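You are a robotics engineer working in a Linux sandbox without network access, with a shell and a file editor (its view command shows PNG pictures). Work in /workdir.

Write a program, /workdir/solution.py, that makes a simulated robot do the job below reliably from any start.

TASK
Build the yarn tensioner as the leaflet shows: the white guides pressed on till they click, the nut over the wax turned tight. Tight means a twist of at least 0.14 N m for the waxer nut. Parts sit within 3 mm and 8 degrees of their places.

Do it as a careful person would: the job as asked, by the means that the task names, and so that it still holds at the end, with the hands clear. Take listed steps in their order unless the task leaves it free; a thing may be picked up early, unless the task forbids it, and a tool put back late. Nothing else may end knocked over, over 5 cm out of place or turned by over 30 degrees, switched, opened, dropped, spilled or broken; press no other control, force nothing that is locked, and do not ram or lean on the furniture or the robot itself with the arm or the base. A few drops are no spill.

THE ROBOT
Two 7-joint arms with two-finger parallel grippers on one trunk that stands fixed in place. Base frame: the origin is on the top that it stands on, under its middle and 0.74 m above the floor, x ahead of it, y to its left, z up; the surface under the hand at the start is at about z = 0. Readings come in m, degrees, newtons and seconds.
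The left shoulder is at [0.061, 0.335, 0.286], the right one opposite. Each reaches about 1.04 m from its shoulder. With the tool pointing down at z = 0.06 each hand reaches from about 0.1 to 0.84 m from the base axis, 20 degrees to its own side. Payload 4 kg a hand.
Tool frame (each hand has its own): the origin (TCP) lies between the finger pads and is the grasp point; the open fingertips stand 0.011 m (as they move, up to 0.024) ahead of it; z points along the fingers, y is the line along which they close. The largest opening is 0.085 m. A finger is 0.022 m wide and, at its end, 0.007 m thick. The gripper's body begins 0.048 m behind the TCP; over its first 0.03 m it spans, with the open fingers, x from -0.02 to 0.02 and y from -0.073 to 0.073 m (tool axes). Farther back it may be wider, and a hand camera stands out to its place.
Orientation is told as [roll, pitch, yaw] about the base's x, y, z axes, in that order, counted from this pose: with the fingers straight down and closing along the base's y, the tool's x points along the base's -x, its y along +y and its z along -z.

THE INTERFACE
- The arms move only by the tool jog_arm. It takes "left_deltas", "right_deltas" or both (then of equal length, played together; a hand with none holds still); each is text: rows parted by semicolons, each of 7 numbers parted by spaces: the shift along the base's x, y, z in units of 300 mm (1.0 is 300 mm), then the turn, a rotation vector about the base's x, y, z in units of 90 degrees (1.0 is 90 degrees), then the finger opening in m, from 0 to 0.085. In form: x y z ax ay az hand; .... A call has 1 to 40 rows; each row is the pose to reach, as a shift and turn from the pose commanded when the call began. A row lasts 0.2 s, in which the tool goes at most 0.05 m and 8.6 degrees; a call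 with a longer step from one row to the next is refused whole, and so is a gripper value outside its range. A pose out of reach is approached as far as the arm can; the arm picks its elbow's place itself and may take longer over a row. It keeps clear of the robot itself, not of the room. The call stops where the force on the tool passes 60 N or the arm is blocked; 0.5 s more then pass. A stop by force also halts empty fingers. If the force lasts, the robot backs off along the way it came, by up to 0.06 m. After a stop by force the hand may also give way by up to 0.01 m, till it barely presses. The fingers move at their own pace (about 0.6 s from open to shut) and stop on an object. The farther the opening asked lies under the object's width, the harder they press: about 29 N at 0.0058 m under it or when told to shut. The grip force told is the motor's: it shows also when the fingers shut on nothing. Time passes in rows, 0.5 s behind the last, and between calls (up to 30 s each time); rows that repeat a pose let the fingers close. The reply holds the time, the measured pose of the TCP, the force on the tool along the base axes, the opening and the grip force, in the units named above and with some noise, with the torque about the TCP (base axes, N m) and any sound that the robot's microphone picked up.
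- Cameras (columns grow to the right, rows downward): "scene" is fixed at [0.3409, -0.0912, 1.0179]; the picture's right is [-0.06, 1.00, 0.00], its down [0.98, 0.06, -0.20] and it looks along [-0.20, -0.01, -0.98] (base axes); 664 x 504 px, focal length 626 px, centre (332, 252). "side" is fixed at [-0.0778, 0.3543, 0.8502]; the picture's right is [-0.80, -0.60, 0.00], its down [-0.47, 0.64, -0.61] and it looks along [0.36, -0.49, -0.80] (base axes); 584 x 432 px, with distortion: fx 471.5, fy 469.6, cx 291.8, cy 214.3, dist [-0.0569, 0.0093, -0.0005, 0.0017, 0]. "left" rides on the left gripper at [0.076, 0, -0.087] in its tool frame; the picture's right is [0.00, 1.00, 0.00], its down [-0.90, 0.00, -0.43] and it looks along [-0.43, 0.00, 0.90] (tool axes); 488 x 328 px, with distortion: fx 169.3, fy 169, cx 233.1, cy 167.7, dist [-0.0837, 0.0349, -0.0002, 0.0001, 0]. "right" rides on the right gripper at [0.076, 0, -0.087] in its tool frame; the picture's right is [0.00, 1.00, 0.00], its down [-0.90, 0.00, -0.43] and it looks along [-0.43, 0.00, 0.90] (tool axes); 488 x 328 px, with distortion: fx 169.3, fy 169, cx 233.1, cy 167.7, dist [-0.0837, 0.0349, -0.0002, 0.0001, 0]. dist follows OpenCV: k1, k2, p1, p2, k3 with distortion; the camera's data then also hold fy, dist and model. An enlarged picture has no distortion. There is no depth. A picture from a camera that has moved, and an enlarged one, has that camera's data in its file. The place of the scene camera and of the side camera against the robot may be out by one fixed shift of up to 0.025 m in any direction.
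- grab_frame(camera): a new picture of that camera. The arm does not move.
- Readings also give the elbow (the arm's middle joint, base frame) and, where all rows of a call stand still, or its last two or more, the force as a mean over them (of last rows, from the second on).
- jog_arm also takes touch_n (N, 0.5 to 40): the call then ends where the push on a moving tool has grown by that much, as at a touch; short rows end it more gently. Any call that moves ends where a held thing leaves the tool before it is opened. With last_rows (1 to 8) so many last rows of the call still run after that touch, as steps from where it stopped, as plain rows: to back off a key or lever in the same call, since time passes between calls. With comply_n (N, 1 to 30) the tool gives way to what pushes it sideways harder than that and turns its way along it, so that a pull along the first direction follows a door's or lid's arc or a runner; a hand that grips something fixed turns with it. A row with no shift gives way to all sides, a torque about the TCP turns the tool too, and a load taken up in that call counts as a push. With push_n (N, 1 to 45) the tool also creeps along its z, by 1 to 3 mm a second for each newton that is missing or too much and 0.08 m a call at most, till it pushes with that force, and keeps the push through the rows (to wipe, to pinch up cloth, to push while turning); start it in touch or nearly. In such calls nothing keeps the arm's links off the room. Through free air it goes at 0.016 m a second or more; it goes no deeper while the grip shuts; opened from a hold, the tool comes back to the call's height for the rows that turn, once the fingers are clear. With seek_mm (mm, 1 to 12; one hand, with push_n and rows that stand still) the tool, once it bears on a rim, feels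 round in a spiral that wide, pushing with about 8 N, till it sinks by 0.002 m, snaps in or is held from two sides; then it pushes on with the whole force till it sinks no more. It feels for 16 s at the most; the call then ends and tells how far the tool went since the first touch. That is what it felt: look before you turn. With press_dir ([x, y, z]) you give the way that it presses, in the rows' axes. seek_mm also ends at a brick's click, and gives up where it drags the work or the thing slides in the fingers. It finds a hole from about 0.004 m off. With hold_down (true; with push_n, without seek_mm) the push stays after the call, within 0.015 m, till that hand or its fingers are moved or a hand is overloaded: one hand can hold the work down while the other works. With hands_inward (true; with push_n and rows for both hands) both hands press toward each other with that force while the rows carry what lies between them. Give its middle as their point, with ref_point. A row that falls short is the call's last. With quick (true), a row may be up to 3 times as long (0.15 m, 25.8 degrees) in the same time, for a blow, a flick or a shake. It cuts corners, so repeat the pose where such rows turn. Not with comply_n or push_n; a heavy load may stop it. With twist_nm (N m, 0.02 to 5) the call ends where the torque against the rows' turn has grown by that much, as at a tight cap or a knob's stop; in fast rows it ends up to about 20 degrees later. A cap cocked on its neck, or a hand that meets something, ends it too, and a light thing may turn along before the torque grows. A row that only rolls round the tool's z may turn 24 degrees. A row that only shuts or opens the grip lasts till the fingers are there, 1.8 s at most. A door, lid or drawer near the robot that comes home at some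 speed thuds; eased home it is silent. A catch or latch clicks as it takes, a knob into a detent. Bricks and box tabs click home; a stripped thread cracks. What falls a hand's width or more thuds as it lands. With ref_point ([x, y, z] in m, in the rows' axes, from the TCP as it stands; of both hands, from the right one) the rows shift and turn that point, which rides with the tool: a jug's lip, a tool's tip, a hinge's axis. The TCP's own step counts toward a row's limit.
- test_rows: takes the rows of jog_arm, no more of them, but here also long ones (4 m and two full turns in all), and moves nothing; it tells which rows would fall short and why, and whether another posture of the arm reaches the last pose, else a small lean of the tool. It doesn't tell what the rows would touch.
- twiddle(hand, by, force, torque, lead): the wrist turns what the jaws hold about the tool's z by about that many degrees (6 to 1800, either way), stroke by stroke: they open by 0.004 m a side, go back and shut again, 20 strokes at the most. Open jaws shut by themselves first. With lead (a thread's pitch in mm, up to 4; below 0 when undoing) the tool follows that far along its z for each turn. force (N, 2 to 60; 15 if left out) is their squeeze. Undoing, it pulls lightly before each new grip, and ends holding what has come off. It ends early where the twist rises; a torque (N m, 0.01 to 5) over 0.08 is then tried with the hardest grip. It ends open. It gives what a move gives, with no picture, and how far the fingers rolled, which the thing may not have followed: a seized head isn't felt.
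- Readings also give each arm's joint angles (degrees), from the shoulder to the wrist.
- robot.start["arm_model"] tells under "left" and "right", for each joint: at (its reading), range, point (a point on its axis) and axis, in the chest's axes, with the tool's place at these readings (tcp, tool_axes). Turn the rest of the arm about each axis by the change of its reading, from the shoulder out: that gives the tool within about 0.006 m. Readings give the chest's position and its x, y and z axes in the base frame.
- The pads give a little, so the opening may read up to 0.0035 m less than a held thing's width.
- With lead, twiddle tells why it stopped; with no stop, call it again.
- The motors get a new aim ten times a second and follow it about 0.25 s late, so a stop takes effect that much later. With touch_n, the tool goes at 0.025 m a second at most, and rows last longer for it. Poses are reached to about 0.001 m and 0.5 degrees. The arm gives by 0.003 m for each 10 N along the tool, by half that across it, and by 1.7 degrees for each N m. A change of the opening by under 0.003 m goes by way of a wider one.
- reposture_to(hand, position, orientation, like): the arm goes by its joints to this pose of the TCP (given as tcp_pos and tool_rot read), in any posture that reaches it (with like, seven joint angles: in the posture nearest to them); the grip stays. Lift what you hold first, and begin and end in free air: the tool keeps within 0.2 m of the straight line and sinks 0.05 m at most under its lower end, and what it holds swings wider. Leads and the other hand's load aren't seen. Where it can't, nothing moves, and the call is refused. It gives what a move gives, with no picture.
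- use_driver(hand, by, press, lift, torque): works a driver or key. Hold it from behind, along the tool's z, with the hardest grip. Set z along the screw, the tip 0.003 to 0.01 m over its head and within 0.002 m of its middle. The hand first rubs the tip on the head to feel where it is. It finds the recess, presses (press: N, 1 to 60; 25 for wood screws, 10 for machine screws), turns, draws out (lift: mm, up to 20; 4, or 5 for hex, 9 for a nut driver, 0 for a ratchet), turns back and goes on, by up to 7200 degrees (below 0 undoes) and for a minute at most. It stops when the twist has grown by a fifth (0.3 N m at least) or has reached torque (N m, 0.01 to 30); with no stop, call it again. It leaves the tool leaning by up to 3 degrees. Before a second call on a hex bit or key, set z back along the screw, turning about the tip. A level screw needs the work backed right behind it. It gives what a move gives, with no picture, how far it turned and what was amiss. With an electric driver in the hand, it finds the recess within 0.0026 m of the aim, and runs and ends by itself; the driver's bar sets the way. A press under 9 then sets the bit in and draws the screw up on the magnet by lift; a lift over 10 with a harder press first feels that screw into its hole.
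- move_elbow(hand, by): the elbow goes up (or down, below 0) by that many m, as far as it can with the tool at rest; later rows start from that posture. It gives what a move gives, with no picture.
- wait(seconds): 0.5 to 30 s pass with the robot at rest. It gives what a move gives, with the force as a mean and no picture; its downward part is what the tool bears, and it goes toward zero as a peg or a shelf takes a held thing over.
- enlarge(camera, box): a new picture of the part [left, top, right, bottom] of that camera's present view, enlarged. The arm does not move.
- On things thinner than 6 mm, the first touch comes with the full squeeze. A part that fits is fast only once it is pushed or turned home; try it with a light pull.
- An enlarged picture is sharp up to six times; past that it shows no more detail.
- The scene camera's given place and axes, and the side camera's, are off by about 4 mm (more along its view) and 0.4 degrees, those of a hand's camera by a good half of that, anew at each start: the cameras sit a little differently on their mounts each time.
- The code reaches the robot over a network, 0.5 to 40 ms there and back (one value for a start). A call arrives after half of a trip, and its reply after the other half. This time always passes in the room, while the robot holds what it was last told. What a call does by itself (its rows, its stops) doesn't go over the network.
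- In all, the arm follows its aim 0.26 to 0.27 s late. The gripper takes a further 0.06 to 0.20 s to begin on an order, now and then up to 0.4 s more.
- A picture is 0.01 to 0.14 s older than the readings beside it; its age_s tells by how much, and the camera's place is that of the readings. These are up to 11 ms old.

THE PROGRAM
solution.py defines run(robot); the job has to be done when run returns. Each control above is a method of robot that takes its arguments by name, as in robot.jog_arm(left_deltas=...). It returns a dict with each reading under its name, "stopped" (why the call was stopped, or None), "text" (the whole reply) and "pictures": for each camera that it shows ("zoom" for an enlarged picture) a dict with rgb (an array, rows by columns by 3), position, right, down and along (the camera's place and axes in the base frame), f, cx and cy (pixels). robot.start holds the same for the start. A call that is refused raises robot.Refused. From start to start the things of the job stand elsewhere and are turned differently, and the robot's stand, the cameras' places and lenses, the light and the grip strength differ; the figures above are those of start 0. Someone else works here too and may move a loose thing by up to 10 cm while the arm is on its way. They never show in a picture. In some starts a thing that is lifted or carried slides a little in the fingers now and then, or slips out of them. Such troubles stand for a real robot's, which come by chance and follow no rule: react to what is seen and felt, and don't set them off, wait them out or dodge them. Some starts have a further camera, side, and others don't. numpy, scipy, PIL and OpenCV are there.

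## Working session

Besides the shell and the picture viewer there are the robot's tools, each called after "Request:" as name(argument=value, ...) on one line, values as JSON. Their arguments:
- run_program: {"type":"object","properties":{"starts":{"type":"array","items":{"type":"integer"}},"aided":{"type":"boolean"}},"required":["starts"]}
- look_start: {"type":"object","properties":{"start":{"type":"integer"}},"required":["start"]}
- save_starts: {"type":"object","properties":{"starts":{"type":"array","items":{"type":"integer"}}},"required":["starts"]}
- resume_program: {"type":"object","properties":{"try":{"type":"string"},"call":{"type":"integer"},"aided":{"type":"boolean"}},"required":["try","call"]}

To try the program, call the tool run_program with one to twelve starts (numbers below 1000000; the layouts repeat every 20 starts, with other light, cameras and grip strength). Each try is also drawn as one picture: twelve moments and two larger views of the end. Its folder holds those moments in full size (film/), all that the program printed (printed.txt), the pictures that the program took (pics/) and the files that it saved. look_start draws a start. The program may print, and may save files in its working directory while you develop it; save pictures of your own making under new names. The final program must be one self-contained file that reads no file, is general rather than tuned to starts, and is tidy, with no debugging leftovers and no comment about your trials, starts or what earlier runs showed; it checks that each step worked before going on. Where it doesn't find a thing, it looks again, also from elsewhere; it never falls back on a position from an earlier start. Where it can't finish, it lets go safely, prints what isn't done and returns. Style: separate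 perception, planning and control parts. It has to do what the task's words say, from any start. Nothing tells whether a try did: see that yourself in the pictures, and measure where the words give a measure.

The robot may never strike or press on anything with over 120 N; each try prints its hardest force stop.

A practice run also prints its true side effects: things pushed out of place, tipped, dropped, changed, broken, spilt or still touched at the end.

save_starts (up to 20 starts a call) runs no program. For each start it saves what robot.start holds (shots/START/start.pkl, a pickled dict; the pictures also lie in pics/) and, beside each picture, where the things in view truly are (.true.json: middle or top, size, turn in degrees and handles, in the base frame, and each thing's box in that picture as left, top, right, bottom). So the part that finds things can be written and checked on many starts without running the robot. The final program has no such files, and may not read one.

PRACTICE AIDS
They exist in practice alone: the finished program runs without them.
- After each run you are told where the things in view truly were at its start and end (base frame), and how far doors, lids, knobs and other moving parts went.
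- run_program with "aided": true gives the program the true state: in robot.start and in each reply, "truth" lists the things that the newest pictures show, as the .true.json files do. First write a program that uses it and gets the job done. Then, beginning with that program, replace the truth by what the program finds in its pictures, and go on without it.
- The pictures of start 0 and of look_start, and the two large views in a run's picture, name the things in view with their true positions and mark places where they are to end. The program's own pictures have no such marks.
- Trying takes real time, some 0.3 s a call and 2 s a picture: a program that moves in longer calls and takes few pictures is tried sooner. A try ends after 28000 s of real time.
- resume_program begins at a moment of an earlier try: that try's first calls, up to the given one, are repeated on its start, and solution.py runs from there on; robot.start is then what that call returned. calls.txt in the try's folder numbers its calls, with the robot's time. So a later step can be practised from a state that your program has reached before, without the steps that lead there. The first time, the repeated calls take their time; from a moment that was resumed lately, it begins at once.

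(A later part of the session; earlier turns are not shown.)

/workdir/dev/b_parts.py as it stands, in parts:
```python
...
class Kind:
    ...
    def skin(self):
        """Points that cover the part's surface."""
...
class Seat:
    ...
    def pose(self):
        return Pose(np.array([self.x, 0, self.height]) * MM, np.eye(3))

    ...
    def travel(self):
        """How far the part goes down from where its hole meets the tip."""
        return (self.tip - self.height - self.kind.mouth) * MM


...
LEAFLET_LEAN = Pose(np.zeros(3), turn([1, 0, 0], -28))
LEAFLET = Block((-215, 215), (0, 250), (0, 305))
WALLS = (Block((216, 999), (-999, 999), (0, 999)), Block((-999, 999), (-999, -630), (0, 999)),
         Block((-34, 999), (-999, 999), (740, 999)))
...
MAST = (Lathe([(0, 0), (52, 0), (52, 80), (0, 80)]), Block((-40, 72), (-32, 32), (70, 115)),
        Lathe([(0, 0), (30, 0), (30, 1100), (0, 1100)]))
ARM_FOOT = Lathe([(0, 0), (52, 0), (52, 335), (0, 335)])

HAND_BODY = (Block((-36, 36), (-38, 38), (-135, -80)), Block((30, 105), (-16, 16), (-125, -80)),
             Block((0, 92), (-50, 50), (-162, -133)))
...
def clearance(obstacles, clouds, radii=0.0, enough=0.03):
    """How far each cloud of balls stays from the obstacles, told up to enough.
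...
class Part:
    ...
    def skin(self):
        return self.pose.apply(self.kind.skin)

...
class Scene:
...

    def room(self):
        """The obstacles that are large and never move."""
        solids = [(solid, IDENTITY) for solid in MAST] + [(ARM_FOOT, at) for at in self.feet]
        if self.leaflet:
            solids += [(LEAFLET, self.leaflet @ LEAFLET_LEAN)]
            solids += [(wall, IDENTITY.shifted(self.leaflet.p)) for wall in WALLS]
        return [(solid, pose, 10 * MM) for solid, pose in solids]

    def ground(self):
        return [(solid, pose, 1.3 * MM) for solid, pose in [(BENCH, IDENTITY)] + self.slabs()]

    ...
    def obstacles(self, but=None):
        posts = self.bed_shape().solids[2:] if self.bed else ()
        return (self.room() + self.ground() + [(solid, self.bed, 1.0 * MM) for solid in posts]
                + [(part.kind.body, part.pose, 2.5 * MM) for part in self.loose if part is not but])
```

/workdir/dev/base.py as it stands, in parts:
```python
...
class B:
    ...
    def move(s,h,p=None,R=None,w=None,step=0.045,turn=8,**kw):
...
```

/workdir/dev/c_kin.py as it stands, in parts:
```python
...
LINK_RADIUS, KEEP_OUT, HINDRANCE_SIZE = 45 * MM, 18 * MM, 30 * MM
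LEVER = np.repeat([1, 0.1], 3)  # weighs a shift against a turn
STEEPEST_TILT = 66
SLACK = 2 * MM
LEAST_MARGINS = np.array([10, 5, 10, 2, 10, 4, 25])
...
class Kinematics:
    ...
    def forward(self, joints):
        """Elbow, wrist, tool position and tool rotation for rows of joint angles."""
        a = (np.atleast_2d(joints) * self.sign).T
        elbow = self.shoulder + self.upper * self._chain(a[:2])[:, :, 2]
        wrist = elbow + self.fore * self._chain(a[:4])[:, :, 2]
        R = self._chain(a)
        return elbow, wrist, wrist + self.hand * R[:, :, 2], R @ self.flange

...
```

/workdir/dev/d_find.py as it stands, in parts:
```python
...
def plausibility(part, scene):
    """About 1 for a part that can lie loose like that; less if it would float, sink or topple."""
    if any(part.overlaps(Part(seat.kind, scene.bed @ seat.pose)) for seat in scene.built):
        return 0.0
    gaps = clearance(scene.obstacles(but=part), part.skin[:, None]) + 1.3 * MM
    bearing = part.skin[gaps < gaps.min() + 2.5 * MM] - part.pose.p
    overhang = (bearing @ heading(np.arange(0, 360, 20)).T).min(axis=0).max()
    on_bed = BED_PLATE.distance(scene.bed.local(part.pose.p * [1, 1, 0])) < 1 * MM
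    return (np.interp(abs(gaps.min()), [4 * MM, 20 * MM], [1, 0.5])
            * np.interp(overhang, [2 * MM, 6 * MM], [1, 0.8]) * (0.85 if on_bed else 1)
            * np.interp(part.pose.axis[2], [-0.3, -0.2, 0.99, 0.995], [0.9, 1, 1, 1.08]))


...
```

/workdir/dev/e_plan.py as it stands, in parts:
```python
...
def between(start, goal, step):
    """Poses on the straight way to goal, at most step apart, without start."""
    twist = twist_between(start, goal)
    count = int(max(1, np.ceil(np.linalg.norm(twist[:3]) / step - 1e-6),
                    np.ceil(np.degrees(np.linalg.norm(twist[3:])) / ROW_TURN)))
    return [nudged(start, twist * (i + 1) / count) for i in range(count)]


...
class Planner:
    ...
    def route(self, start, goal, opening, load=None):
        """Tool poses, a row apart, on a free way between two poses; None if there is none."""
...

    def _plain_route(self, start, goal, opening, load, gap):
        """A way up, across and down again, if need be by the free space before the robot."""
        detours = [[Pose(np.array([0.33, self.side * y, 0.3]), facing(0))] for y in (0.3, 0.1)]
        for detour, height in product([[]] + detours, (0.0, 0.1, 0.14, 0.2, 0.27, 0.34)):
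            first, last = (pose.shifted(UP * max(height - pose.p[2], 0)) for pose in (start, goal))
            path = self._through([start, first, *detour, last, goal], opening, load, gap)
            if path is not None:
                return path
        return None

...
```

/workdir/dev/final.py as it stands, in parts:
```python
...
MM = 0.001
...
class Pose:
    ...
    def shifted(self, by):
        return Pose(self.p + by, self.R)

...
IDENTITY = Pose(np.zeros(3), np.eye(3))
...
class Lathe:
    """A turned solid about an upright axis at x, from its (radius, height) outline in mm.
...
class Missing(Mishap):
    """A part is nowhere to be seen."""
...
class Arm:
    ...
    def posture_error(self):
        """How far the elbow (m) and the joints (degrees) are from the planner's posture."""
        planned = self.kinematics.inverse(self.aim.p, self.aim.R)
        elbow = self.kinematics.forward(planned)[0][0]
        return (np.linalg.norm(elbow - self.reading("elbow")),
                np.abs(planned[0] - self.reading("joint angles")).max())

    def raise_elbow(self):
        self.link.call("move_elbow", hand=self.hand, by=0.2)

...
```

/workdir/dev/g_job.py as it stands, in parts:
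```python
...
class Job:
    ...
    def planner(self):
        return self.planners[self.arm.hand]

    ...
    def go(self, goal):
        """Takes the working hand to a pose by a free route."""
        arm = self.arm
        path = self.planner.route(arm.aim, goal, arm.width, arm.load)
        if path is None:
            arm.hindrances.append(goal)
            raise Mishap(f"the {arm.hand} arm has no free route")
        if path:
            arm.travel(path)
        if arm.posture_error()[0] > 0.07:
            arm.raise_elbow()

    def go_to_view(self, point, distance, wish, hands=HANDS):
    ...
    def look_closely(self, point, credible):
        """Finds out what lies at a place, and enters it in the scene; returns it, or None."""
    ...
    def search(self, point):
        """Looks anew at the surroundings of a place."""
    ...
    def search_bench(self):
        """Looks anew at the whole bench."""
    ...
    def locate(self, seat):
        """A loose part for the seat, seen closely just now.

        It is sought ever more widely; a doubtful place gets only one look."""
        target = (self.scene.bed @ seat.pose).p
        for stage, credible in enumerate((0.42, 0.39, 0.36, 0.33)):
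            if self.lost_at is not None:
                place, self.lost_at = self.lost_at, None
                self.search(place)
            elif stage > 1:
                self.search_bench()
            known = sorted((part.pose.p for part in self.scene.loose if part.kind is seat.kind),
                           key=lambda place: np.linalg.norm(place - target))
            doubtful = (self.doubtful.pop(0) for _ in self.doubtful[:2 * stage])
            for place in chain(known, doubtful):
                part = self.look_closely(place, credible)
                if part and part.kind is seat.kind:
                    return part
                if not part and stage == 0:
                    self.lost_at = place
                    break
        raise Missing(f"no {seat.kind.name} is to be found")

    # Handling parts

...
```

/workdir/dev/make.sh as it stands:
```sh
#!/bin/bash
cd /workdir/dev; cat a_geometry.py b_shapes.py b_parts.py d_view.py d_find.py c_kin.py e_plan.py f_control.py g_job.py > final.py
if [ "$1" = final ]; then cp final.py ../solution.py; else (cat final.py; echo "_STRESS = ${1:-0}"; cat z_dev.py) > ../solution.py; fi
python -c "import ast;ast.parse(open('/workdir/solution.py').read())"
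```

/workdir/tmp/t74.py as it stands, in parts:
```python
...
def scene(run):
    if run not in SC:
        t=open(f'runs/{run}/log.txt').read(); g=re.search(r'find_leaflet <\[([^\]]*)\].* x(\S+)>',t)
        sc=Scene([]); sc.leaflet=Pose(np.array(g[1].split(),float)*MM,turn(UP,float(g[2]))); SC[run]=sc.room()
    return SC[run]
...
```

View /workdir/tmp/a.png

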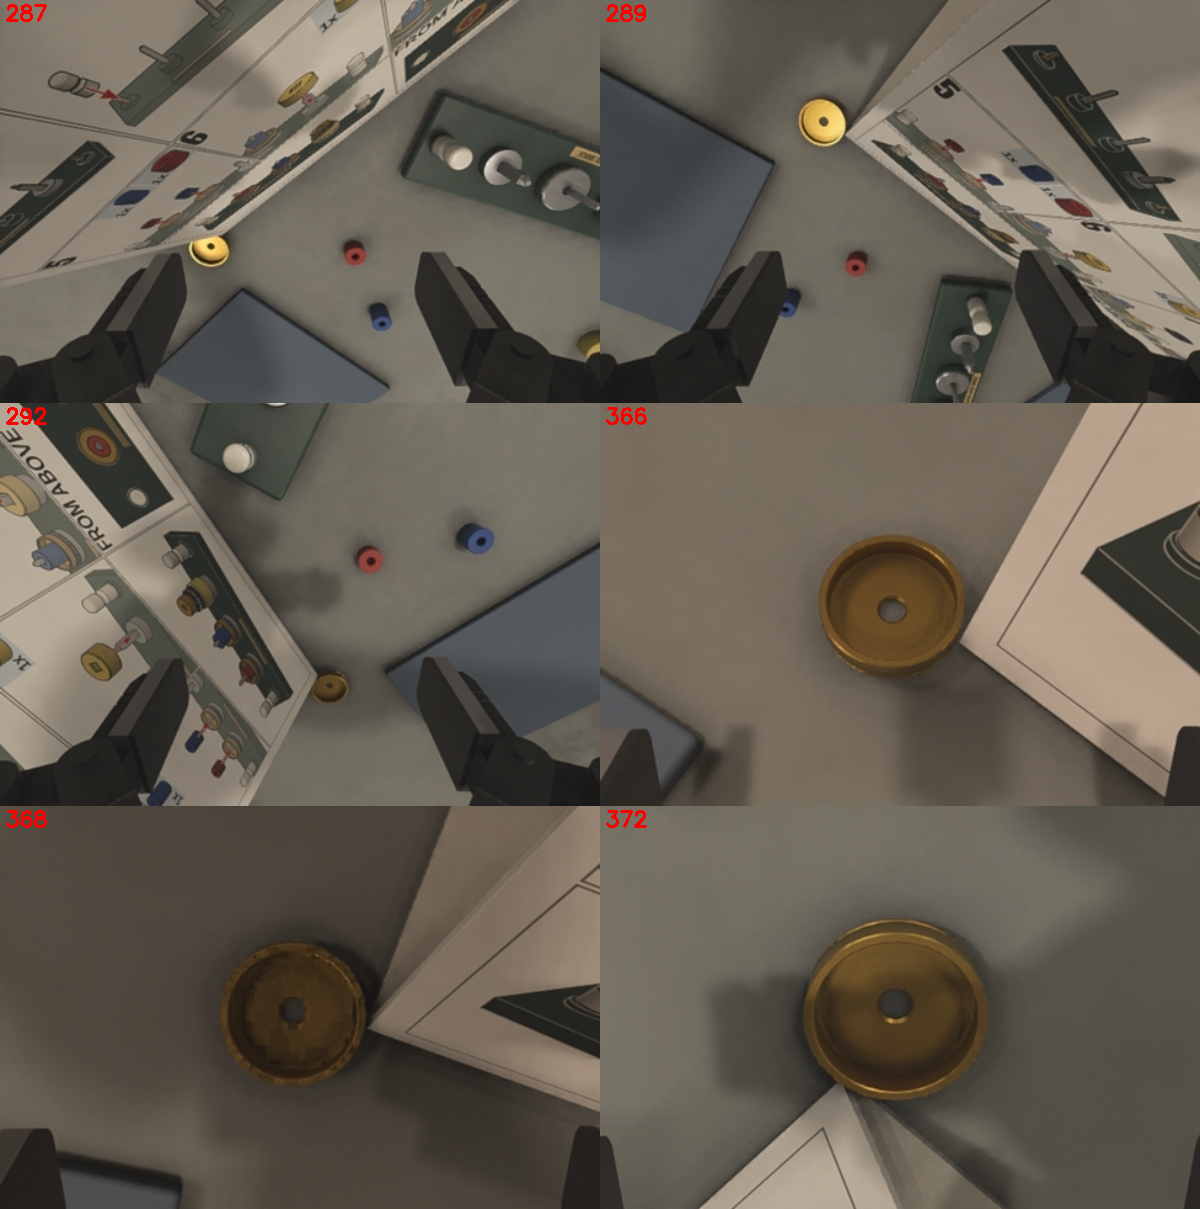

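```bash
cd /workdir; python - <<'E'
import sys; sys.path.insert(0,'dev'); from ed import F
f=F('d_find.py')
f.sub('''    gaps = clearance(scene.obstacles(but=part), part.skin[:, None]) + 1.3 * MM
''','''    solids = [(solid, pose, 0.0) for solid, pose, _ in scene.obstacles(but=part)]
    gaps = clearance(solids, part.skin[:, None])
''')
f=F('b_parts.py')
f.between('''    def room(self):''','''    def ground(self):''','''    def walls(self):
        """The leaflet, and the walls of the room, whose place it tells."""
        if not self.leaflet:
            return []
        return [(LEAFLET, self.leaflet @ LEAFLET_LEAN, ROOM_GAP),
                *((wall, IDENTITY.shifted(self.leaflet.p), ROOM_GAP) for wall in WALLS)]

    def room(self):
        """The obstacles that are large and never move."""
        return ([(solid, IDENTITY, ROOM_GAP) for solid in MAST]
                + [(ARM_FOOT, at, ROOM_GAP) for at in self.feet] + self.walls())

''')
f.sub('''ARM_FOOT = Lathe([(0, 0), (52, 0), (52, 335), (0, 335)])
''','''ARM_FOOT = Lathe([(0, 0), (52, 0), (52, 335), (0, 335)])
ROOM_GAP = 10 * MM
''')
f=F('c_kin.py')
f.sub('''STEEPEST_TILT = 66
''','''STEEPEST_TILT, STRAIGHT_WRIST = 66, 25
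''')
f=F('e_plan.py')
f.sub('''    def _plain_route(self, start, goal, opening, load, gap):''','''    def stage(self, path, astray):
        """The start of a path, for which an elbow that is so far astray keeps off the walls.

        The robot lets the elbow drift, and does so fast where the wrist is nearly straight."""
        joints = self.joints(path)
        drift = np.cumsum(np.where(np.abs(joints[:, 5]) < STRAIGHT_WRIST, 35 * MM, 6 * MM))
        elbows = self.kinematics.forward(joints)[0]
        room = clearance(self.scene.walls(), elbows[:, None], LINK_RADIUS, enough=0.2)
        return path[:max(np.cumprod(astray + drift < room).sum(), 1)]

    def _plain_route(self, start, goal, opening, load, gap):''')
f=F('g_job.py')
f.sub('''        """Takes the working hand to a pose by a free route."""''','''        """Takes the working hand to a pose by a free route, keeping the elbow up on the way."""''')
f.sub('''        if path:
            arm.travel(path)
        if arm.posture_error()[0] > 0.07:
            arm.raise_elbow()
''','''        while path:
            stage = self.planner.stage(path, arm.posture_error()[0])
            arm.travel(stage)
            if arm.posture_error()[0] > 0.07:
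                arm.raise_elbow()
            path = path[len(stage):]
''')
f.between('''        for stage, credible in enumerate((0.42, 0.39, 0.36, 0.33)):''','''        raise Missing(''','''        for stage, credible in enumerate((0.42, 0.39, 0.36, 0.33)):
            lost_at, self.lost_at = self.lost_at, None
            if lost_at is not None:
                self.search(lost_at)
            elif stage > 1:
                self.search_bench()
            known = sorted((part.pose.p for part in self.scene.loose if part.kind is seat.kind),
                           key=lambda place: np.linalg.norm(place - target))
            guesses = 2 * max(stage, lost_at is not None)
            for place in chain(known, (self.doubtful.pop(0) for _ in self.doubtful[:guesses])):
                part = self.look_closely(place, credible)
                if part and part.kind is seat.kind:
                    self.lost_at = None
                    return part
                if not part and stage == 0 and self.lost_at is None:
                    self.lost_at = place
                    if not guesses:
                        break
''')
E
dev/make.sh; python tmp/lint.py; grep -n "def locate" -A28 dev/g_job.py
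```

```text
undefined {}
unused []
long []
227:    def locate(self, seat):
228-        """A loose part for the seat, seen closely just now.
229-
230-        It is sought ever more widely; a doubtful place gets only one look."""
231-        target = (self.scene.bed @ seat.pose).p
232-        for stage, credible in enumerate((0.42, 0.39, 0.36, 0.33)):
233-            lost_at, self.lost_at = self.lost_at, None
234-            if lost_at is not None:
235-                self.search(lost_at)
236-            elif stage > 1:
237-                self.search_bench()
238-            known = sorted((part.pose.p for part in self.scene.loose if part.kind is seat.kind),
239-                           key=lambda place: np.linalg.norm(place - target))
240-            guesses = 2 * max(stage, lost_at is not None)
241-            for place in chain(known, (self.doubtful.pop(0) for _ in self.doubtful[:guesses])):
242-                part = self.look_closely(place, credible)
243-                if part and part.kind is seat.kind:
244-                    self.lost_at = None
245-                    return part
246-                if not part and stage == 0 and self.lost_at is None:
247-                    self.lost_at = place
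248-                    if not guesses:
249-                        break
250-        raise Missing(f"no {seat.kind.name} is to be found")
251-
252-    # Handling parts
253-
254-    def fill(self, seat):
255-        """Does one step of the leaflet, mending what goes wrong, till it is seen to be done.
```

Request:
run_program(starts=[141,143,145,148,150,152,155,159,178,177,160,162])

```text
start 141: the program ran to its end; ended at 874 s after 487 calls; force stops 0; side effects: none; picture: runs/017_start141/film.png
truly, at the start (base frame, m): tensioner bed middle [0.345, -0.01, 0.032], turned -90.0 degrees; steel tension disc middle [0.334, 0.191, 0.014], turned 155.0 degrees; brass tension cup middle [0.48, 0.041, 0.005], turned -176.0 degrees; red tension weight middle [0.493, 0.358, 0.017], turned 132.0 degrees; steel tension disc middle [0.431, 0.438, 0.005], turned -65.0 degrees; brass tension cup middle [0.218, 0.028, 0.005], turned -76.0 degrees; blue tension weight middle [0.242, 0.43, 0.012], turned -30.0 degrees; wax roll middle [0.491, -0.101, 0.009], turned -176.0 degrees; wax cover middle [0.31, -0.209, 0.012], turned 27.0 degrees; porcelain yarn guide middle [0.154, -0.296, 0.018], turned -120.0 degrees; porcelain yarn guide middle [0.173, -0.401, 0.018], turned 147.0 degrees; waxer nut middle [0.478, -0.325, 0.017], turned 43.0 degrees; tensioner leaflet middle [0.645, -0.023, 0.133], turned -90.0 degrees; disc board middle [0.379, 0.277, 0.005], turned -89.0 degrees; waxer parts board middle [0.389, -0.308, 0.005], turned -92.0 degrees
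truly, at the end (base frame, m): tensioner bed middle [0.345, -0.01, 0.032], turned -90.0 degrees; steel tension disc middle [0.345, 0.053, 0.025], turned 79.0 degrees; brass tension cup middle [0.345, -0.013, 0.035], turned 154.0 degrees; red tension weight middle [0.345, 0.052, 0.04], turned 46.0 degrees; steel tension disc middle [0.345, -0.013, 0.025], turned -141.0 degrees; brass tension cup middle [0.345, 0.052, 0.035], turned -45.0 degrees; blue tension weight middle [0.345, -0.013, 0.044], turned -154.0 degrees; wax roll middle [0.345, -0.076, 0.036], turned 180.0 degrees; wax cover middle [0.345, -0.076, 0.05], turned -105.0 degrees; porcelain yarn guide middle [0.345, 0.111, 0.038], turned 120.0 degrees; porcelain yarn guide middle [0.345, -0.132, 0.038], turned 87.0 degrees; waxer nut middle [0.345, -0.077, 0.063], turned 14.0 degrees
built 11 real 921 cpu 55

start 143: the program ran to its end; ended at 843 s after 469 calls; force stops 0; side effects: none; picture: runs/017_start143/film.png
truly, at the start (base frame, m): tensioner bed middle [0.321, -0.028, 0.032], turned -89.0 degrees; steel tension disc middle [0.179, 0.049, 0.005], turned -4.0 degrees; brass tension cup middle [0.402, 0.039, 0.005], turned 8.0 degrees; red tension weight middle [0.506, 0.201, 0.008], turned 95.0 degrees; steel tension disc middle [0.44, 0.235, 0.014], turned 99.0 degrees; brass tension cup middle [0.49, 0.107, 0.005], turned 56.0 degrees; blue tension weight middle [0.239, 0.239, 0.021], turned 106.0 degrees; wax roll middle [0.178, -0.164, 0.009], turned -55.0 degrees; wax cover middle [0.489, -0.261, 0.014], turned -134.0 degrees; porcelain yarn guide middle [0.247, -0.099, 0.018], turned 177.0 degrees; porcelain yarn guide middle [0.079, -0.226, 0.018],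 turned 91.0 degrees; waxer nut middle [0.156, -0.423, 0.008], turned 21.0 degrees; disc board middle [0.341, 0.25, 0.005], turned -87.0 degrees; tensioner leaflet middle [0.642, -0.033, 0.133], turned -91.0 degrees; waxer parts board middle [0.394, -0.307, 0.005], turned -91.0 degrees
truly, at the end (base frame, m): tensioner bed middle [0.32, -0.029, 0.032], turned -90.0 degrees; steel tension disc middle [0.32, 0.033, 0.025], turned -94.0 degrees; brass tension cup middle [0.32, 0.033, 0.035], turned -98.0 degrees; red tension weight middle [0.32, 0.034, 0.04], turned -89.0 degrees; steel tension disc middle [0.321, -0.032, 0.025], turned -5.0 degrees; brass tension cup middle [0.321, -0.032, 0.035], turned -34.0 degrees; blue tension weight middle [0.32, -0.032, 0.044], turned 65.0 degrees; wax roll middle [0.32, -0.096, 0.036], turned 0.0 degrees; wax cover middle [0.321, -0.096, 0.05], turned 91.0 degrees; porcelain yarn guide middle [0.319, 0.092, 0.038], turned 87.0 degrees; porcelain yarn guide middle [0.321, -0.151, 0.038], turned 91.0 degrees; waxer nut middle [0.321, -0.096, 0.063], turned 24.0 degrees
built 11 real 940 cpu 66

start 145: the program ran to its end; ended at 896 s after 492 calls; force stops 0; side effects: none; picture: runs/017_start145/film.png
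truly, at the start (base frame, m): tensioner bed middle [0.333, -0.049, 0.032], turned -14.0 degrees; steel tension disc middle [0.328, 0.098, 0.005], turned 4.0 degrees; brass tension cup middle [0.352, 0.388, 0.014], turned 69.0 degrees; red tension weight middle [0.212, 0.081, 0.008], turned -171.0 degrees; steel tension disc middle [0.431, 0.311, 0.014], turned -106.0 degrees; brass tension cup middle [0.178, 0.173, 0.005], turned 92.0 degrees; blue tension weight middle [0.412, 0.107, 0.012], turned 41.0 degrees; wax roll middle [0.231, -0.248, 0.015], turned 39.0 degrees; wax cover middle [0.566, -0.357, 0.005], turned -41.0 degrees; porcelain yarn guide middle [0.469, -0.149, 0.018], turned -84.0 degrees; porcelain yarn guide middle [0.431, -0.177, 0.018], turned -8.0 degrees; waxer nut middle [0.339, -0.271, 0.017], turned 50.0 degrees; tensioner leaflet middle [0.635, -0.015, 0.133], turned -88.0 degrees; disc board middle [0.352, 0.299, 0.005], turned -88.0 degrees; waxer parts board middle [0.365, -0.3, 0.005], turned -90.0 degrees
truly, at the end (base frame, m): tensioner bed middle [0.333, -0.049, 0.032], turned -15.0 degrees; steel tension disc middle [0.273, -0.033, 0.025], turned -40.0 degrees; brass tension cup middle [0.337, -0.05, 0.035], turned 85.0 degrees; red tension weight middle [0.273, -0.034, 0.04], turned -121.0 degrees; steel tension disc middle [0.336, -0.049, 0.025], turned -120.0 degrees; brass tension cup middle [0.273, -0.034, 0.035], turned 33.0 degrees; blue tension weight middle [0.337, -0.05, 0.044], turned 115.0 degrees; wax roll middle [0.398, -0.066, 0.036], turned 75.0 degrees; wax cover middle [0.398, -0.066, 0.05], turned 3.0 degrees; porcelain yarn guide middle [0.451, -0.08, 0.038], turned -84.0 degrees; porcelain yarn guide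 middle [0.216, -0.019, 0.038], turned -9.0 degrees; waxer nut middle [0.398, -0.066, 0.063], turned -86.0 degrees
Trouble with the brass cup on the outer post: the right fingers did not get the brass cup.
built 11 real 1055 cpu 73

start 148: the program ran to its end; ended at 929 s after 518 calls; force stops 0; side effects: none; picture: runs/017_start148/film.png
truly, at the start (base frame, m): tensioner bed middle [0.218, -0.075, 0.032], turned 61.0 degrees; steel tension disc middle [0.082, 0.154, 0.005], turned 93.0 degrees; brass tension cup middle [0.513, 0.275, 0.005], turned 74.0 degrees; red tension weight middle [0.153, 0.152, 0.008], turned -175.0 degrees; steel tension disc middle [0.365, 0.282, 0.011], turned -119.0 degrees; brass tension cup middle [0.41, 0.191, 0.014], turned 129.0 degrees; blue tension weight middle [0.403, -0.095, 0.012], turned -178.0 degrees; wax roll middle [0.208, -0.294, 0.014], turned -150.0 degrees; wax cover middle [0.512, -0.461, 0.005], turned -31.0 degrees; porcelain yarn guide middle [0.307, -0.466, 0.027], turned 0.0 degrees; porcelain yarn guide middle [0.133, -0.543, 0.018], turned -173.0 degrees; waxer nut middle [0.258, -0.457, 0.017], turned -7.0 degrees; tensioner leaflet middle [0.568, -0.129, 0.133], turned -87.0 degrees; waxer parts board middle [0.29, -0.405, 0.005], turned -93.0 degrees; disc board middle [0.315, 0.18, 0.005], turned -90.0 degrees
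truly, at the end (base frame, m): tensioner bed middle [0.218, -0.075, 0.032], turned 61.0 degrees; steel tension disc middle [0.188, -0.129, 0.025], turned 107.0 degrees; brass tension cup middle [0.188, -0.129, 0.035], turned 151.0 degrees; red tension weight middle [0.188, -0.129, 0.04], turned 82.0 degrees; steel tension disc middle [0.22, -0.072, 0.025], turned 3.0 degrees; brass tension cup middle [0.22, -0.072, 0.035], turned -52.0 degrees; blue tension weight middle [0.22, -0.072, 0.044], turned 169.0 degrees; wax roll middle [0.251, -0.017, 0.036], turned -29.0 degrees; wax cover middle [0.252, -0.017, 0.05], turned 75.0 degrees; porcelain yarn guide middle [0.159, -0.181, 0.038], turned 121.0 degrees; porcelain yarn guide middle [0.278, 0.031, 0.038], turned -52.0 degrees; waxer nut middle [0.251, -0.017, 0.063], turned 21.0 degrees
built 11 real 1021 cpu 68

start 150: the program ran to its end; ended at 910 s after 501 calls; force stops 0; side effects: none; picture: runs/017_start150/film.png
truly, at the start (base frame, m): tensioner bed middle [0.239, 0.012, 0.032], turned -92.0 degrees; steel tension disc middle [0.411, 0.366, 0.011], turned -66.0 degrees; brass tension cup middle [0.072, 0.243, 0.005], turned 15.0 degrees; red tension weight middle [0.108, 0.046, 0.008], turned -1.0 degrees; steel tension disc middle [0.228, 0.444, 0.005], turned 86.0 degrees; brass tension cup middle [0.395, 0.258, 0.014], turned -110.0 degrees; blue tension weight middle [0.324, 0.158, 0.012], turned 76.0 degrees; wax roll middle [0.042, -0.249, 0.009], turned -98.0 degrees; wax cover middle [0.317, -0.008, 0.005], turned -4.0 degrees; porcelain yarn guide middle [0.26, -0.143, 0.017], turned 1.0 degrees; porcelain yarn guide middle [0.26, -0.214, 0.027], turned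 -54.0 degrees; waxer nut middle [0.329, 0.058, 0.008], turned -66.0 degrees; tensioner leaflet middle [0.54, 0.058, 0.133], turned -88.0 degrees; disc board middle [0.278, 0.316, 0.005], turned -88.0 degrees; waxer parts board middle [0.273, -0.25, 0.005], turned -88.0 degrees
truly, at the end (base frame, m): tensioner bed middle [0.239, 0.012, 0.032], turned -92.0 degrees; steel tension disc middle [0.241, 0.073, 0.025], turned -167.0 degrees; brass tension cup middle [0.241, 0.073, 0.035], turned 13.0 degrees; red tension weight middle [0.241, 0.073, 0.04], turned -91.0 degrees; steel tension disc middle [0.239, 0.008, 0.025], turned -44.0 degrees; brass tension cup middle [0.24, 0.008, 0.035], turned 112.0 degrees; blue tension weight middle [0.239, 0.009, 0.044], turned 88.0 degrees; wax roll middle [0.237, -0.055, 0.036], turned 179.0 degrees; wax cover middle [0.238, -0.055, 0.05], turned -90.0 degrees; porcelain yarn guide middle [0.243, 0.133, 0.038], turned -2.0 degrees; porcelain yarn guide middle [0.236, -0.11, 0.038], turned -41.0 degrees; waxer nut middle [0.237, -0.055, 0.063], turned -112.0 degrees
built 11 real 1041 cpu 76

start 152: the program ran to its end; ended at 1071 s after 590 calls; force stops 0; side effects: none; picture: runs/017_start152/film.png
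truly, at the start (base frame, m): tensioner bed middle [0.227, -0.032, 0.032], turned -22.0 degrees; steel tension disc middle [0.188, 0.294, 0.011], turned -174.0 degrees; brass tension cup middle [0.162, 0.105, 0.005], turned -27.0 degrees; red tension weight middle [0.331, 0.097, 0.008], turned -168.0 degrees; steel tension disc middle [0.265, 0.113, 0.005], turned -150.0 degrees; brass tension cup middle [0.197, 0.378, 0.013], turned -173.0 degrees; blue tension weight middle [0.326, 0.151, 0.012], turned -76.0 degrees; wax roll middle [0.293, -0.43, 0.014], turned 113.0 degrees; wax cover middle [0.427, -0.124, 0.005], turned 165.0 degrees; porcelain yarn guide middle [0.375, -0.305, 0.027], turned -117.0 degrees; porcelain yarn guide middle [0.158, -0.254, 0.018], turned 48.0 degrees; waxer nut middle [0.317, -0.196, 0.008], turned 11.0 degrees; tensioner leaflet middle [0.59, -0.025, 0.133], turned -87.0 degrees; waxer parts board middle [0.325, -0.329, 0.005], turned -95.0 degrees; disc board middle [0.325, 0.305, 0.005], turned -81.0 degrees
truly, at the end (base frame, m): tensioner bed middle [0.227, -0.033, 0.032], turned -22.0 degrees; steel tension disc middle [0.229, -0.033, 0.025], turned 166.0 degrees; brass tension cup middle [0.17, -0.009, 0.035], turned -48.0 degrees; red tension weight middle [0.169, -0.01, 0.04], turned -169.0 degrees; steel tension disc middle [0.169, -0.009, 0.025], turned 38.0 degrees; brass tension cup middle [0.229, -0.033, 0.035], turned 65.0 degrees; blue tension weight middle [0.229, -0.033, 0.044], turned -94.0 degrees; wax roll middle [0.289, -0.057, 0.036], turned 158.0 degrees; wax cover middle [0.289, -0.058, 0.05], turned 67.0 degrees; porcelain yarn guide middle [0.34, -0.078, 0.038], turned -65.0 degrees; porcelain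 yarn guide middle [0.115, 0.012, 0.038], turned 27.0 degrees; waxer nut middle [0.289, -0.058, 0.063], turned -74.0 degrees
Trouble with the waxer nut on the waxer's stud: the right fingers did not get the waxer nut.
built 11 real 1143 cpu 101

start 155: the program ran to its end; ended at 924 s after 519 calls; force stops 0; side effects: none; picture: runs/017_start155/film.png
truly, at the start (base frame, m): tensioner bed middle [0.209, 0.069, 0.032], turned 174.0 degrees; steel tension disc middle [0.175, 0.301, 0.005], turned 141.0 degrees; brass tension cup middle [0.306, 0.271, 0.005], turned 83.0 degrees; red tension weight middle [0.467, 0.082, 0.008], turned -6.0 degrees; steel tension disc middle [0.466, 0.443, 0.013], turned 173.0 degrees; brass tension cup middle [0.34, 0.167, 0.005], turned 127.0 degrees; blue tension weight middle [0.274, 0.158, 0.012], turned 30.0 degrees; wax roll middle [0.433, -0.144, 0.018], turned -120.0 degrees; wax cover middle [0.419, -0.252, 0.005], turned -58.0 degrees; porcelain yarn guide middle [0.307, -0.254, 0.018], turned 92.0 degrees; porcelain yarn guide middle [0.566, -0.088, 0.018], turned 164.0 degrees; waxer nut middle [0.459, -0.001, 0.011], turned -64.0 degrees; tensioner leaflet middle [0.628, 0.168, 0.133], turned -91.0 degrees; waxer parts board middle [0.365, -0.1, 0.005], turned -90.0 degrees; disc board middle [0.344, 0.48, 0.005], turned -104.0 degrees
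truly, at the end (base frame, m): tensioner bed middle [0.209, 0.068, 0.032], turned 175.0 degrees; steel tension disc middle [0.27, 0.063, 0.025], turned -105.0 degrees; brass tension cup middle [0.205, 0.068, 0.035], turned -10.0 degrees; red tension weight middle [0.27, 0.063, 0.04], turned 147.0 degrees; steel tension disc middle [0.206, 0.069, 0.025], turned -122.0 degrees; brass tension cup middle [0.27, 0.062, 0.035], turned 78.0 degrees; blue tension weight middle [0.206, 0.069, 0.044], turned -50.0 degrees; wax roll middle [0.141, 0.074, 0.036], turned -95.0 degrees; wax cover middle [0.142, 0.074, 0.05], turned 130.0 degrees; porcelain yarn guide middle [0.087, 0.079, 0.038], turned 100.0 degrees; porcelain yarn guide middle [0.329, 0.057, 0.038], turned 144.0 degrees; waxer nut middle [0.142, 0.074, 0.063], turned 160.0 degrees
built 11 real 1066 cpu 72

start 159: the program ran to its end; ended at 960 s after 514 calls; force stops 0; side effects: none; picture: runs/017_start159/film.png
truly, at the start (base frame, m): tensioner bed middle [0.175, -0.135, 0.032], turned -3.0 degrees; steel tension disc middle [0.368, 0.06, 0.005], turned 46.0 degrees; brass tension cup middle [0.386, 0.381, 0.013], turned -18.0 degrees; red tension weight middle [0.455, 0.035, 0.008], turned 72.0 degrees; steel tension disc middle [0.323, 0.287, 0.014], turned 141.0 degrees; brass tension cup middle [0.473, 0.195, 0.014], turned 24.0 degrees; blue tension weight middle [0.27, 0.063, 0.012], turned -78.0 degrees; wax roll middle [0.301, -0.224, 0.018], turned -64.0 degrees; wax cover middle [0.439, -0.186, 0.005], turned -63.0 degrees; porcelain yarn guide middle [0.254, -0.367, 0.027], turned -46.0 degrees; porcelain yarn guide middle [0.48, -0.062, 0.018], turned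 -142.0 degrees; waxer nut middle [0.42, -0.068, 0.008], turned -6.0 degrees; tensioner leaflet middle [0.635, -0.01, 0.133], turned -90.0 degrees; waxer parts board middle [0.352, -0.303, 0.005], turned -95.0 degrees; disc board middle [0.36, 0.289, 0.005], turned -95.0 degrees
truly, at the end (base frame, m): tensioner bed middle [0.175, -0.134, 0.032], turned -3.0 degrees; steel tension disc middle [0.113, -0.131, 0.025], turned 125.0 degrees; brass tension cup middle [0.178, -0.134, 0.035], turned 87.0 degrees; red tension weight middle [0.114, -0.131, 0.04], turned -167.0 degrees; steel tension disc middle [0.179, -0.135, 0.025], turned -162.0 degrees; brass tension cup middle [0.113, -0.131, 0.035], turned 142.0 degrees; blue tension weight middle [0.178, -0.134, 0.044], turned 5.0 degrees; wax roll middle [0.242, -0.138, 0.036], turned -4.0 degrees; wax cover middle [0.242, -0.138, 0.05], turned -34.0 degrees; porcelain yarn guide middle [0.054, -0.128, 0.038], turned 55.0 degrees; porcelain yarn guide middle [0.297, -0.141, 0.038], turned -115.0 degrees; waxer nut middle [0.242, -0.138, 0.063], turned 138.0 degrees
Trouble with the steel disc on the outer post: the left fingers did not get the steel disc.
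built 11 real 986 cpu 76

start 178: the program ran to its end; ended at 1060 s after 562 calls; force stops 0; side effects: none; picture: runs/017_start178/film.png
truly, at the start (base frame, m): tensioner bed middle [0.379, -0.03, 0.032], turned 32.0 degrees; steel tension disc middle [0.171, 0.204, 0.005], turned -71.0 degrees; brass tension cup middle [0.541, 0.365, 0.005], turned 95.0 degrees; red tension weight middle [0.435, 0.16, 0.008], turned -93.0 degrees; steel tension disc middle [0.211, 0.137, 0.005], turned -110.0 degrees; brass tension cup middle [0.301, 0.297, 0.014], turned 36.0 degrees; blue tension weight middle [0.348, 0.188, 0.012], turned 11.0 degrees; wax roll middle [0.133, 0.014, 0.009], turned 110.0 degrees; wax cover middle [0.149, -0.115, 0.005], turned 58.0 degrees; porcelain yarn guide middle [0.294, -0.368, 0.009], turned 2.0 degrees; porcelain yarn guide middle [0.542, -0.241, 0.018], turned -64.0 degrees; waxer nut middle [0.589, -0.253, 0.008], turned -31.0 degrees; tensioner leaflet middle [0.635, 0.04, 0.133], turned -90.0 degrees; waxer parts board middle [0.365, -0.25, 0.005], turned -90.0 degrees; disc board middle [0.339, 0.356, 0.005], turned -82.0 degrees
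truly, at the end (base frame, m): tensioner bed middle [0.379, -0.03, 0.032], turned 32.0 degrees; steel tension disc middle [0.381, -0.028, 0.025], turned -114.0 degrees; brass tension cup middle [0.382, -0.027, 0.035], turned 97.0 degrees; red tension weight middle [0.327, -0.062, 0.04], turned 17.0 degrees; steel tension disc middle [0.327, -0.062, 0.025], turned -74.0 degrees; brass tension cup middle [0.326, -0.062, 0.035], turned -74.0 degrees; blue tension weight middle [0.382, -0.029, 0.044], turned -36.0 degrees; wax roll middle [0.436, 0.006, 0.036], turned 122.0 degrees; wax cover middle [0.436, 0.006, 0.05], turned 166.0 degrees; porcelain yarn guide middle [0.276, -0.093, 0.038], turned 2.0 degrees; porcelain yarn guide middle [0.483, 0.034, 0.038], turned 38.0 degrees; waxer nut middle [0.436, 0.006, 0.063], turned -13.0 degrees
Trouble with the brass cup on the outer post: the brass cup has left the right fingers.
Trouble with the brass cup on the outer post: the brass cup has left the right fingers.
built 11 real 1083 cpu 88

start 177: the program ran to its end; ended at 1505 s after 813 calls; force stops 0; side effects: none; picture: runs/017_start177/film.png
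truly, at the start (base frame, m): tensioner bed middle [0.198, -0.053, 0.032], turned -180.0 degrees; steel tension disc middle [0.487, 0.373, 0.01], turned -46.0 degrees; brass tension cup middle [0.146, 0.43, 0.005], turned 138.0 degrees; red tension weight middle [0.353, 0.353, 0.017], turned 148.0 degrees; steel tension disc middle [0.274, 0.5, 0.005], turned -66.0 degrees; brass tension cup middle [0.235, 0.345, 0.014], turned 5.0 degrees; blue tension weight middle [0.315, 0.148, 0.012], turned 103.0 degrees; wax roll middle [0.191, 0.048, 0.009], turned -14.0 degrees; wax cover middle [0.378, -0.306, 0.014], turned 1.0 degrees; porcelain yarn guide middle [0.383, -0.123, 0.009], turned -6.0 degrees; porcelain yarn guide middle [0.44, -0.069, 0.018], turned 77.0 degrees; waxer nut middle [0.13, -0.162, 0.008], turned -160.0 degrees; tensioner leaflet middle [0.584, 0.056, 0.133], turned -90.0 degrees; waxer parts board middle [0.34, -0.229, 0.005], turned -94.0 degrees; disc board middle [0.336, 0.307, 0.005], turned -96.0 degrees
truly, at the end (base frame, m): tensioner bed middle [0.198, -0.053, 0.032], turned -180.0 degrees; steel tension disc middle [0.26, -0.053, 0.025], turned -45.0 degrees; brass tension cup middle [0.196, -0.053, 0.035], turned 128.0 degrees; red tension weight middle [0.261, -0.052, 0.04], turned 159.0 degrees; steel tension disc middle [0.196, -0.053, 0.025], turned -81.0 degrees; brass tension cup middle [0.261, -0.053, 0.035], turned -24.0 degrees; blue tension weight middle [0.196, -0.053, 0.044], turned 143.0 degrees; wax roll middle [0.132, -0.053, 0.036], turned 0.0 degrees; wax cover middle [0.132, -0.053, 0.05], turned -45.0 degrees; porcelain yarn guide middle [0.319, -0.053, 0.038], turned 135.0 degrees; porcelain yarn guide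 middle [0.076, -0.053, 0.038], turned -178.0 degrees; waxer nut middle [0.131, -0.053, 0.063], turned 134.0 degrees
Trouble with the steel disc on the middle post: the steel disc has left the left fingers.
Trouble with the steel disc on the middle post: the steel disc has left the right fingers.
Trouble with the steel disc on the middle post: the steel disc has left the right fingers.
Trouble with the steel disc on the middle post: the steel disc has left the right fingers.
Trouble with the brass cup on the middle post: the brass cup has left the left fingers.
Trouble with the red weight on the outer post: the red weight has left the left fingers.
built 11 real 1361 cpu 141

start 160: the program ran to its end; ended at 1084 s after 560 calls; force stops 0; side effects: none; picture: runs/017_start160/film.png
truly, at the start (base frame, m): tensioner bed middle [0.181, -0.085, 0.032], turned -58.0 degrees; steel tension disc middle [0.154, 0.264, 0.014], turned -67.0 degrees; brass tension cup middle [0.236, 0.215, 0.014], turned -90.0 degrees; red tension weight middle [0.361, 0.022, 0.008], turned 3.0 degrees; steel tension disc middle [0.356, -0.035, 0.005], turned -17.0 degrees; brass tension cup middle [0.312, 0.137, 0.013], turned 154.0 degrees; blue tension weight middle [0.323, 0.074, 0.012], turned 22.0 degrees; wax roll middle [0.216, -0.454, 0.016], turned -65.0 degrees; wax cover middle [0.373, -0.332, 0.014], turned 30.0 degrees; porcelain yarn guide middle [0.262, -0.242, 0.009], turned -179.0 degrees; porcelain yarn guide middle [0.325, -0.139, 0.018], turned 103.0 degrees; waxer nut middle [0.292, -0.332, 0.017], turned 41.0 degrees; tensioner leaflet middle [0.531, -0.051, 0.133], turned -88.0 degrees; waxer parts board middle [0.261, -0.36,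 0.005], turned -94.0 degrees
truly, at the end (base frame, m): tensioner bed middle [0.18, -0.085, 0.032], turned -59.0 degrees; steel tension disc middle [0.182, -0.087, 0.025], turned -21.0 degrees; brass tension cup middle [0.183, -0.087, 0.035], turned 16.0 degrees; red tension weight middle [0.149, -0.033, 0.04], turned -99.0 degrees; steel tension disc middle [0.148, -0.032, 0.025], turned -75.0 degrees; brass tension cup middle [0.148, -0.032, 0.035], turned 154.0 degrees; blue tension weight middle [0.182, -0.087, 0.044], turned -127.0 degrees; wax roll middle [0.215, -0.142, 0.036], turned 122.0 degrees; wax cover middle [0.216, -0.142, 0.05], turned 17.0 degrees; porcelain yarn guide middle [0.244, -0.189, 0.038], turned -10.0 degrees; porcelain yarn guide middle [0.117, 0.018, 0.038], turned 89.0 degrees; waxer nut middle [0.215, -0.142, 0.063], turned -5.0 degrees
Trouble with the brass cup on the outer post: it is no longer where it was seen.
built 11 real 1135 cpu 113

start 162: the program ran to its end; ended at 980 s after 523 calls; force stops 0; side effects: none; picture: runs/017_start162/film.png
truly, at the start (base frame, m): tensioner bed middle [0.231, -0.098, 0.032], turned 127.0 degrees; steel tension disc middle [0.252, 0.371, 0.005], turned 112.0 degrees; brass tension cup middle [0.304, 0.191, 0.014], turned -149.0 degrees; red tension weight middle [0.43, 0.052, 0.008], turned 18.0 degrees; steel tension disc middle [0.396, -0.028, 0.005], turned 50.0 degrees; brass tension cup middle [0.378, 0.191, 0.014], turned -12.0 degrees; blue tension weight middle [0.444, 0.219, 0.01], turned -112.0 degrees; wax roll middle [0.235, -0.306, 0.018], turned 166.0 degrees; wax cover middle [0.231, -0.493, 0.005], turned 136.0 degrees; porcelain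 yarn guide middle [0.411, -0.195, 0.018], turned -130.0 degrees; porcelain yarn guide middle [0.264, -0.451, 0.009], turned 7.0 degrees; waxer nut middle [0.384, -0.346, 0.017], turned 98.0 degrees; tensioner leaflet middle [0.596, -0.067, 0.133], turned -90.0 degrees; waxer parts board middle [0.334, -0.343, 0.005], turned -91.0 degrees; disc board middle [0.292, 0.238, 0.005], turned -104.0 degrees
truly, at the end (base frame, m): tensioner bed middle [0.231, -0.098, 0.032], turned 128.0 degrees; steel tension disc middle [0.229, -0.096, 0.025], turned -135.0 degrees; brass tension cup middle [0.269, -0.148, 0.035], turned 113.0 degrees; red tension weight middle [0.268, -0.148, 0.04], turned -137.0 degrees; steel tension disc middle [0.268, -0.147, 0.025], turned -122.0 degrees; brass tension cup middle [0.229, -0.095, 0.035], turned -80.0 degrees; blue tension weight middle [0.229, -0.095, 0.044], turned -156.0 degrees; wax roll middle [0.19, -0.044, 0.036], turned 37.0 degrees; wax cover middle [0.19, -0.045, 0.05], turned -38.0 degrees; porcelain yarn guide middle [0.304, -0.194, 0.038], turned 161.0 degrees; porcelain yarn guide middle [0.156, -0.001, 0.038], turned -142.0 degrees; waxer nut middle [0.19, -0.045, 0.063], turned -56.0 degrees
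built 11 real 1158 cpu 94
```

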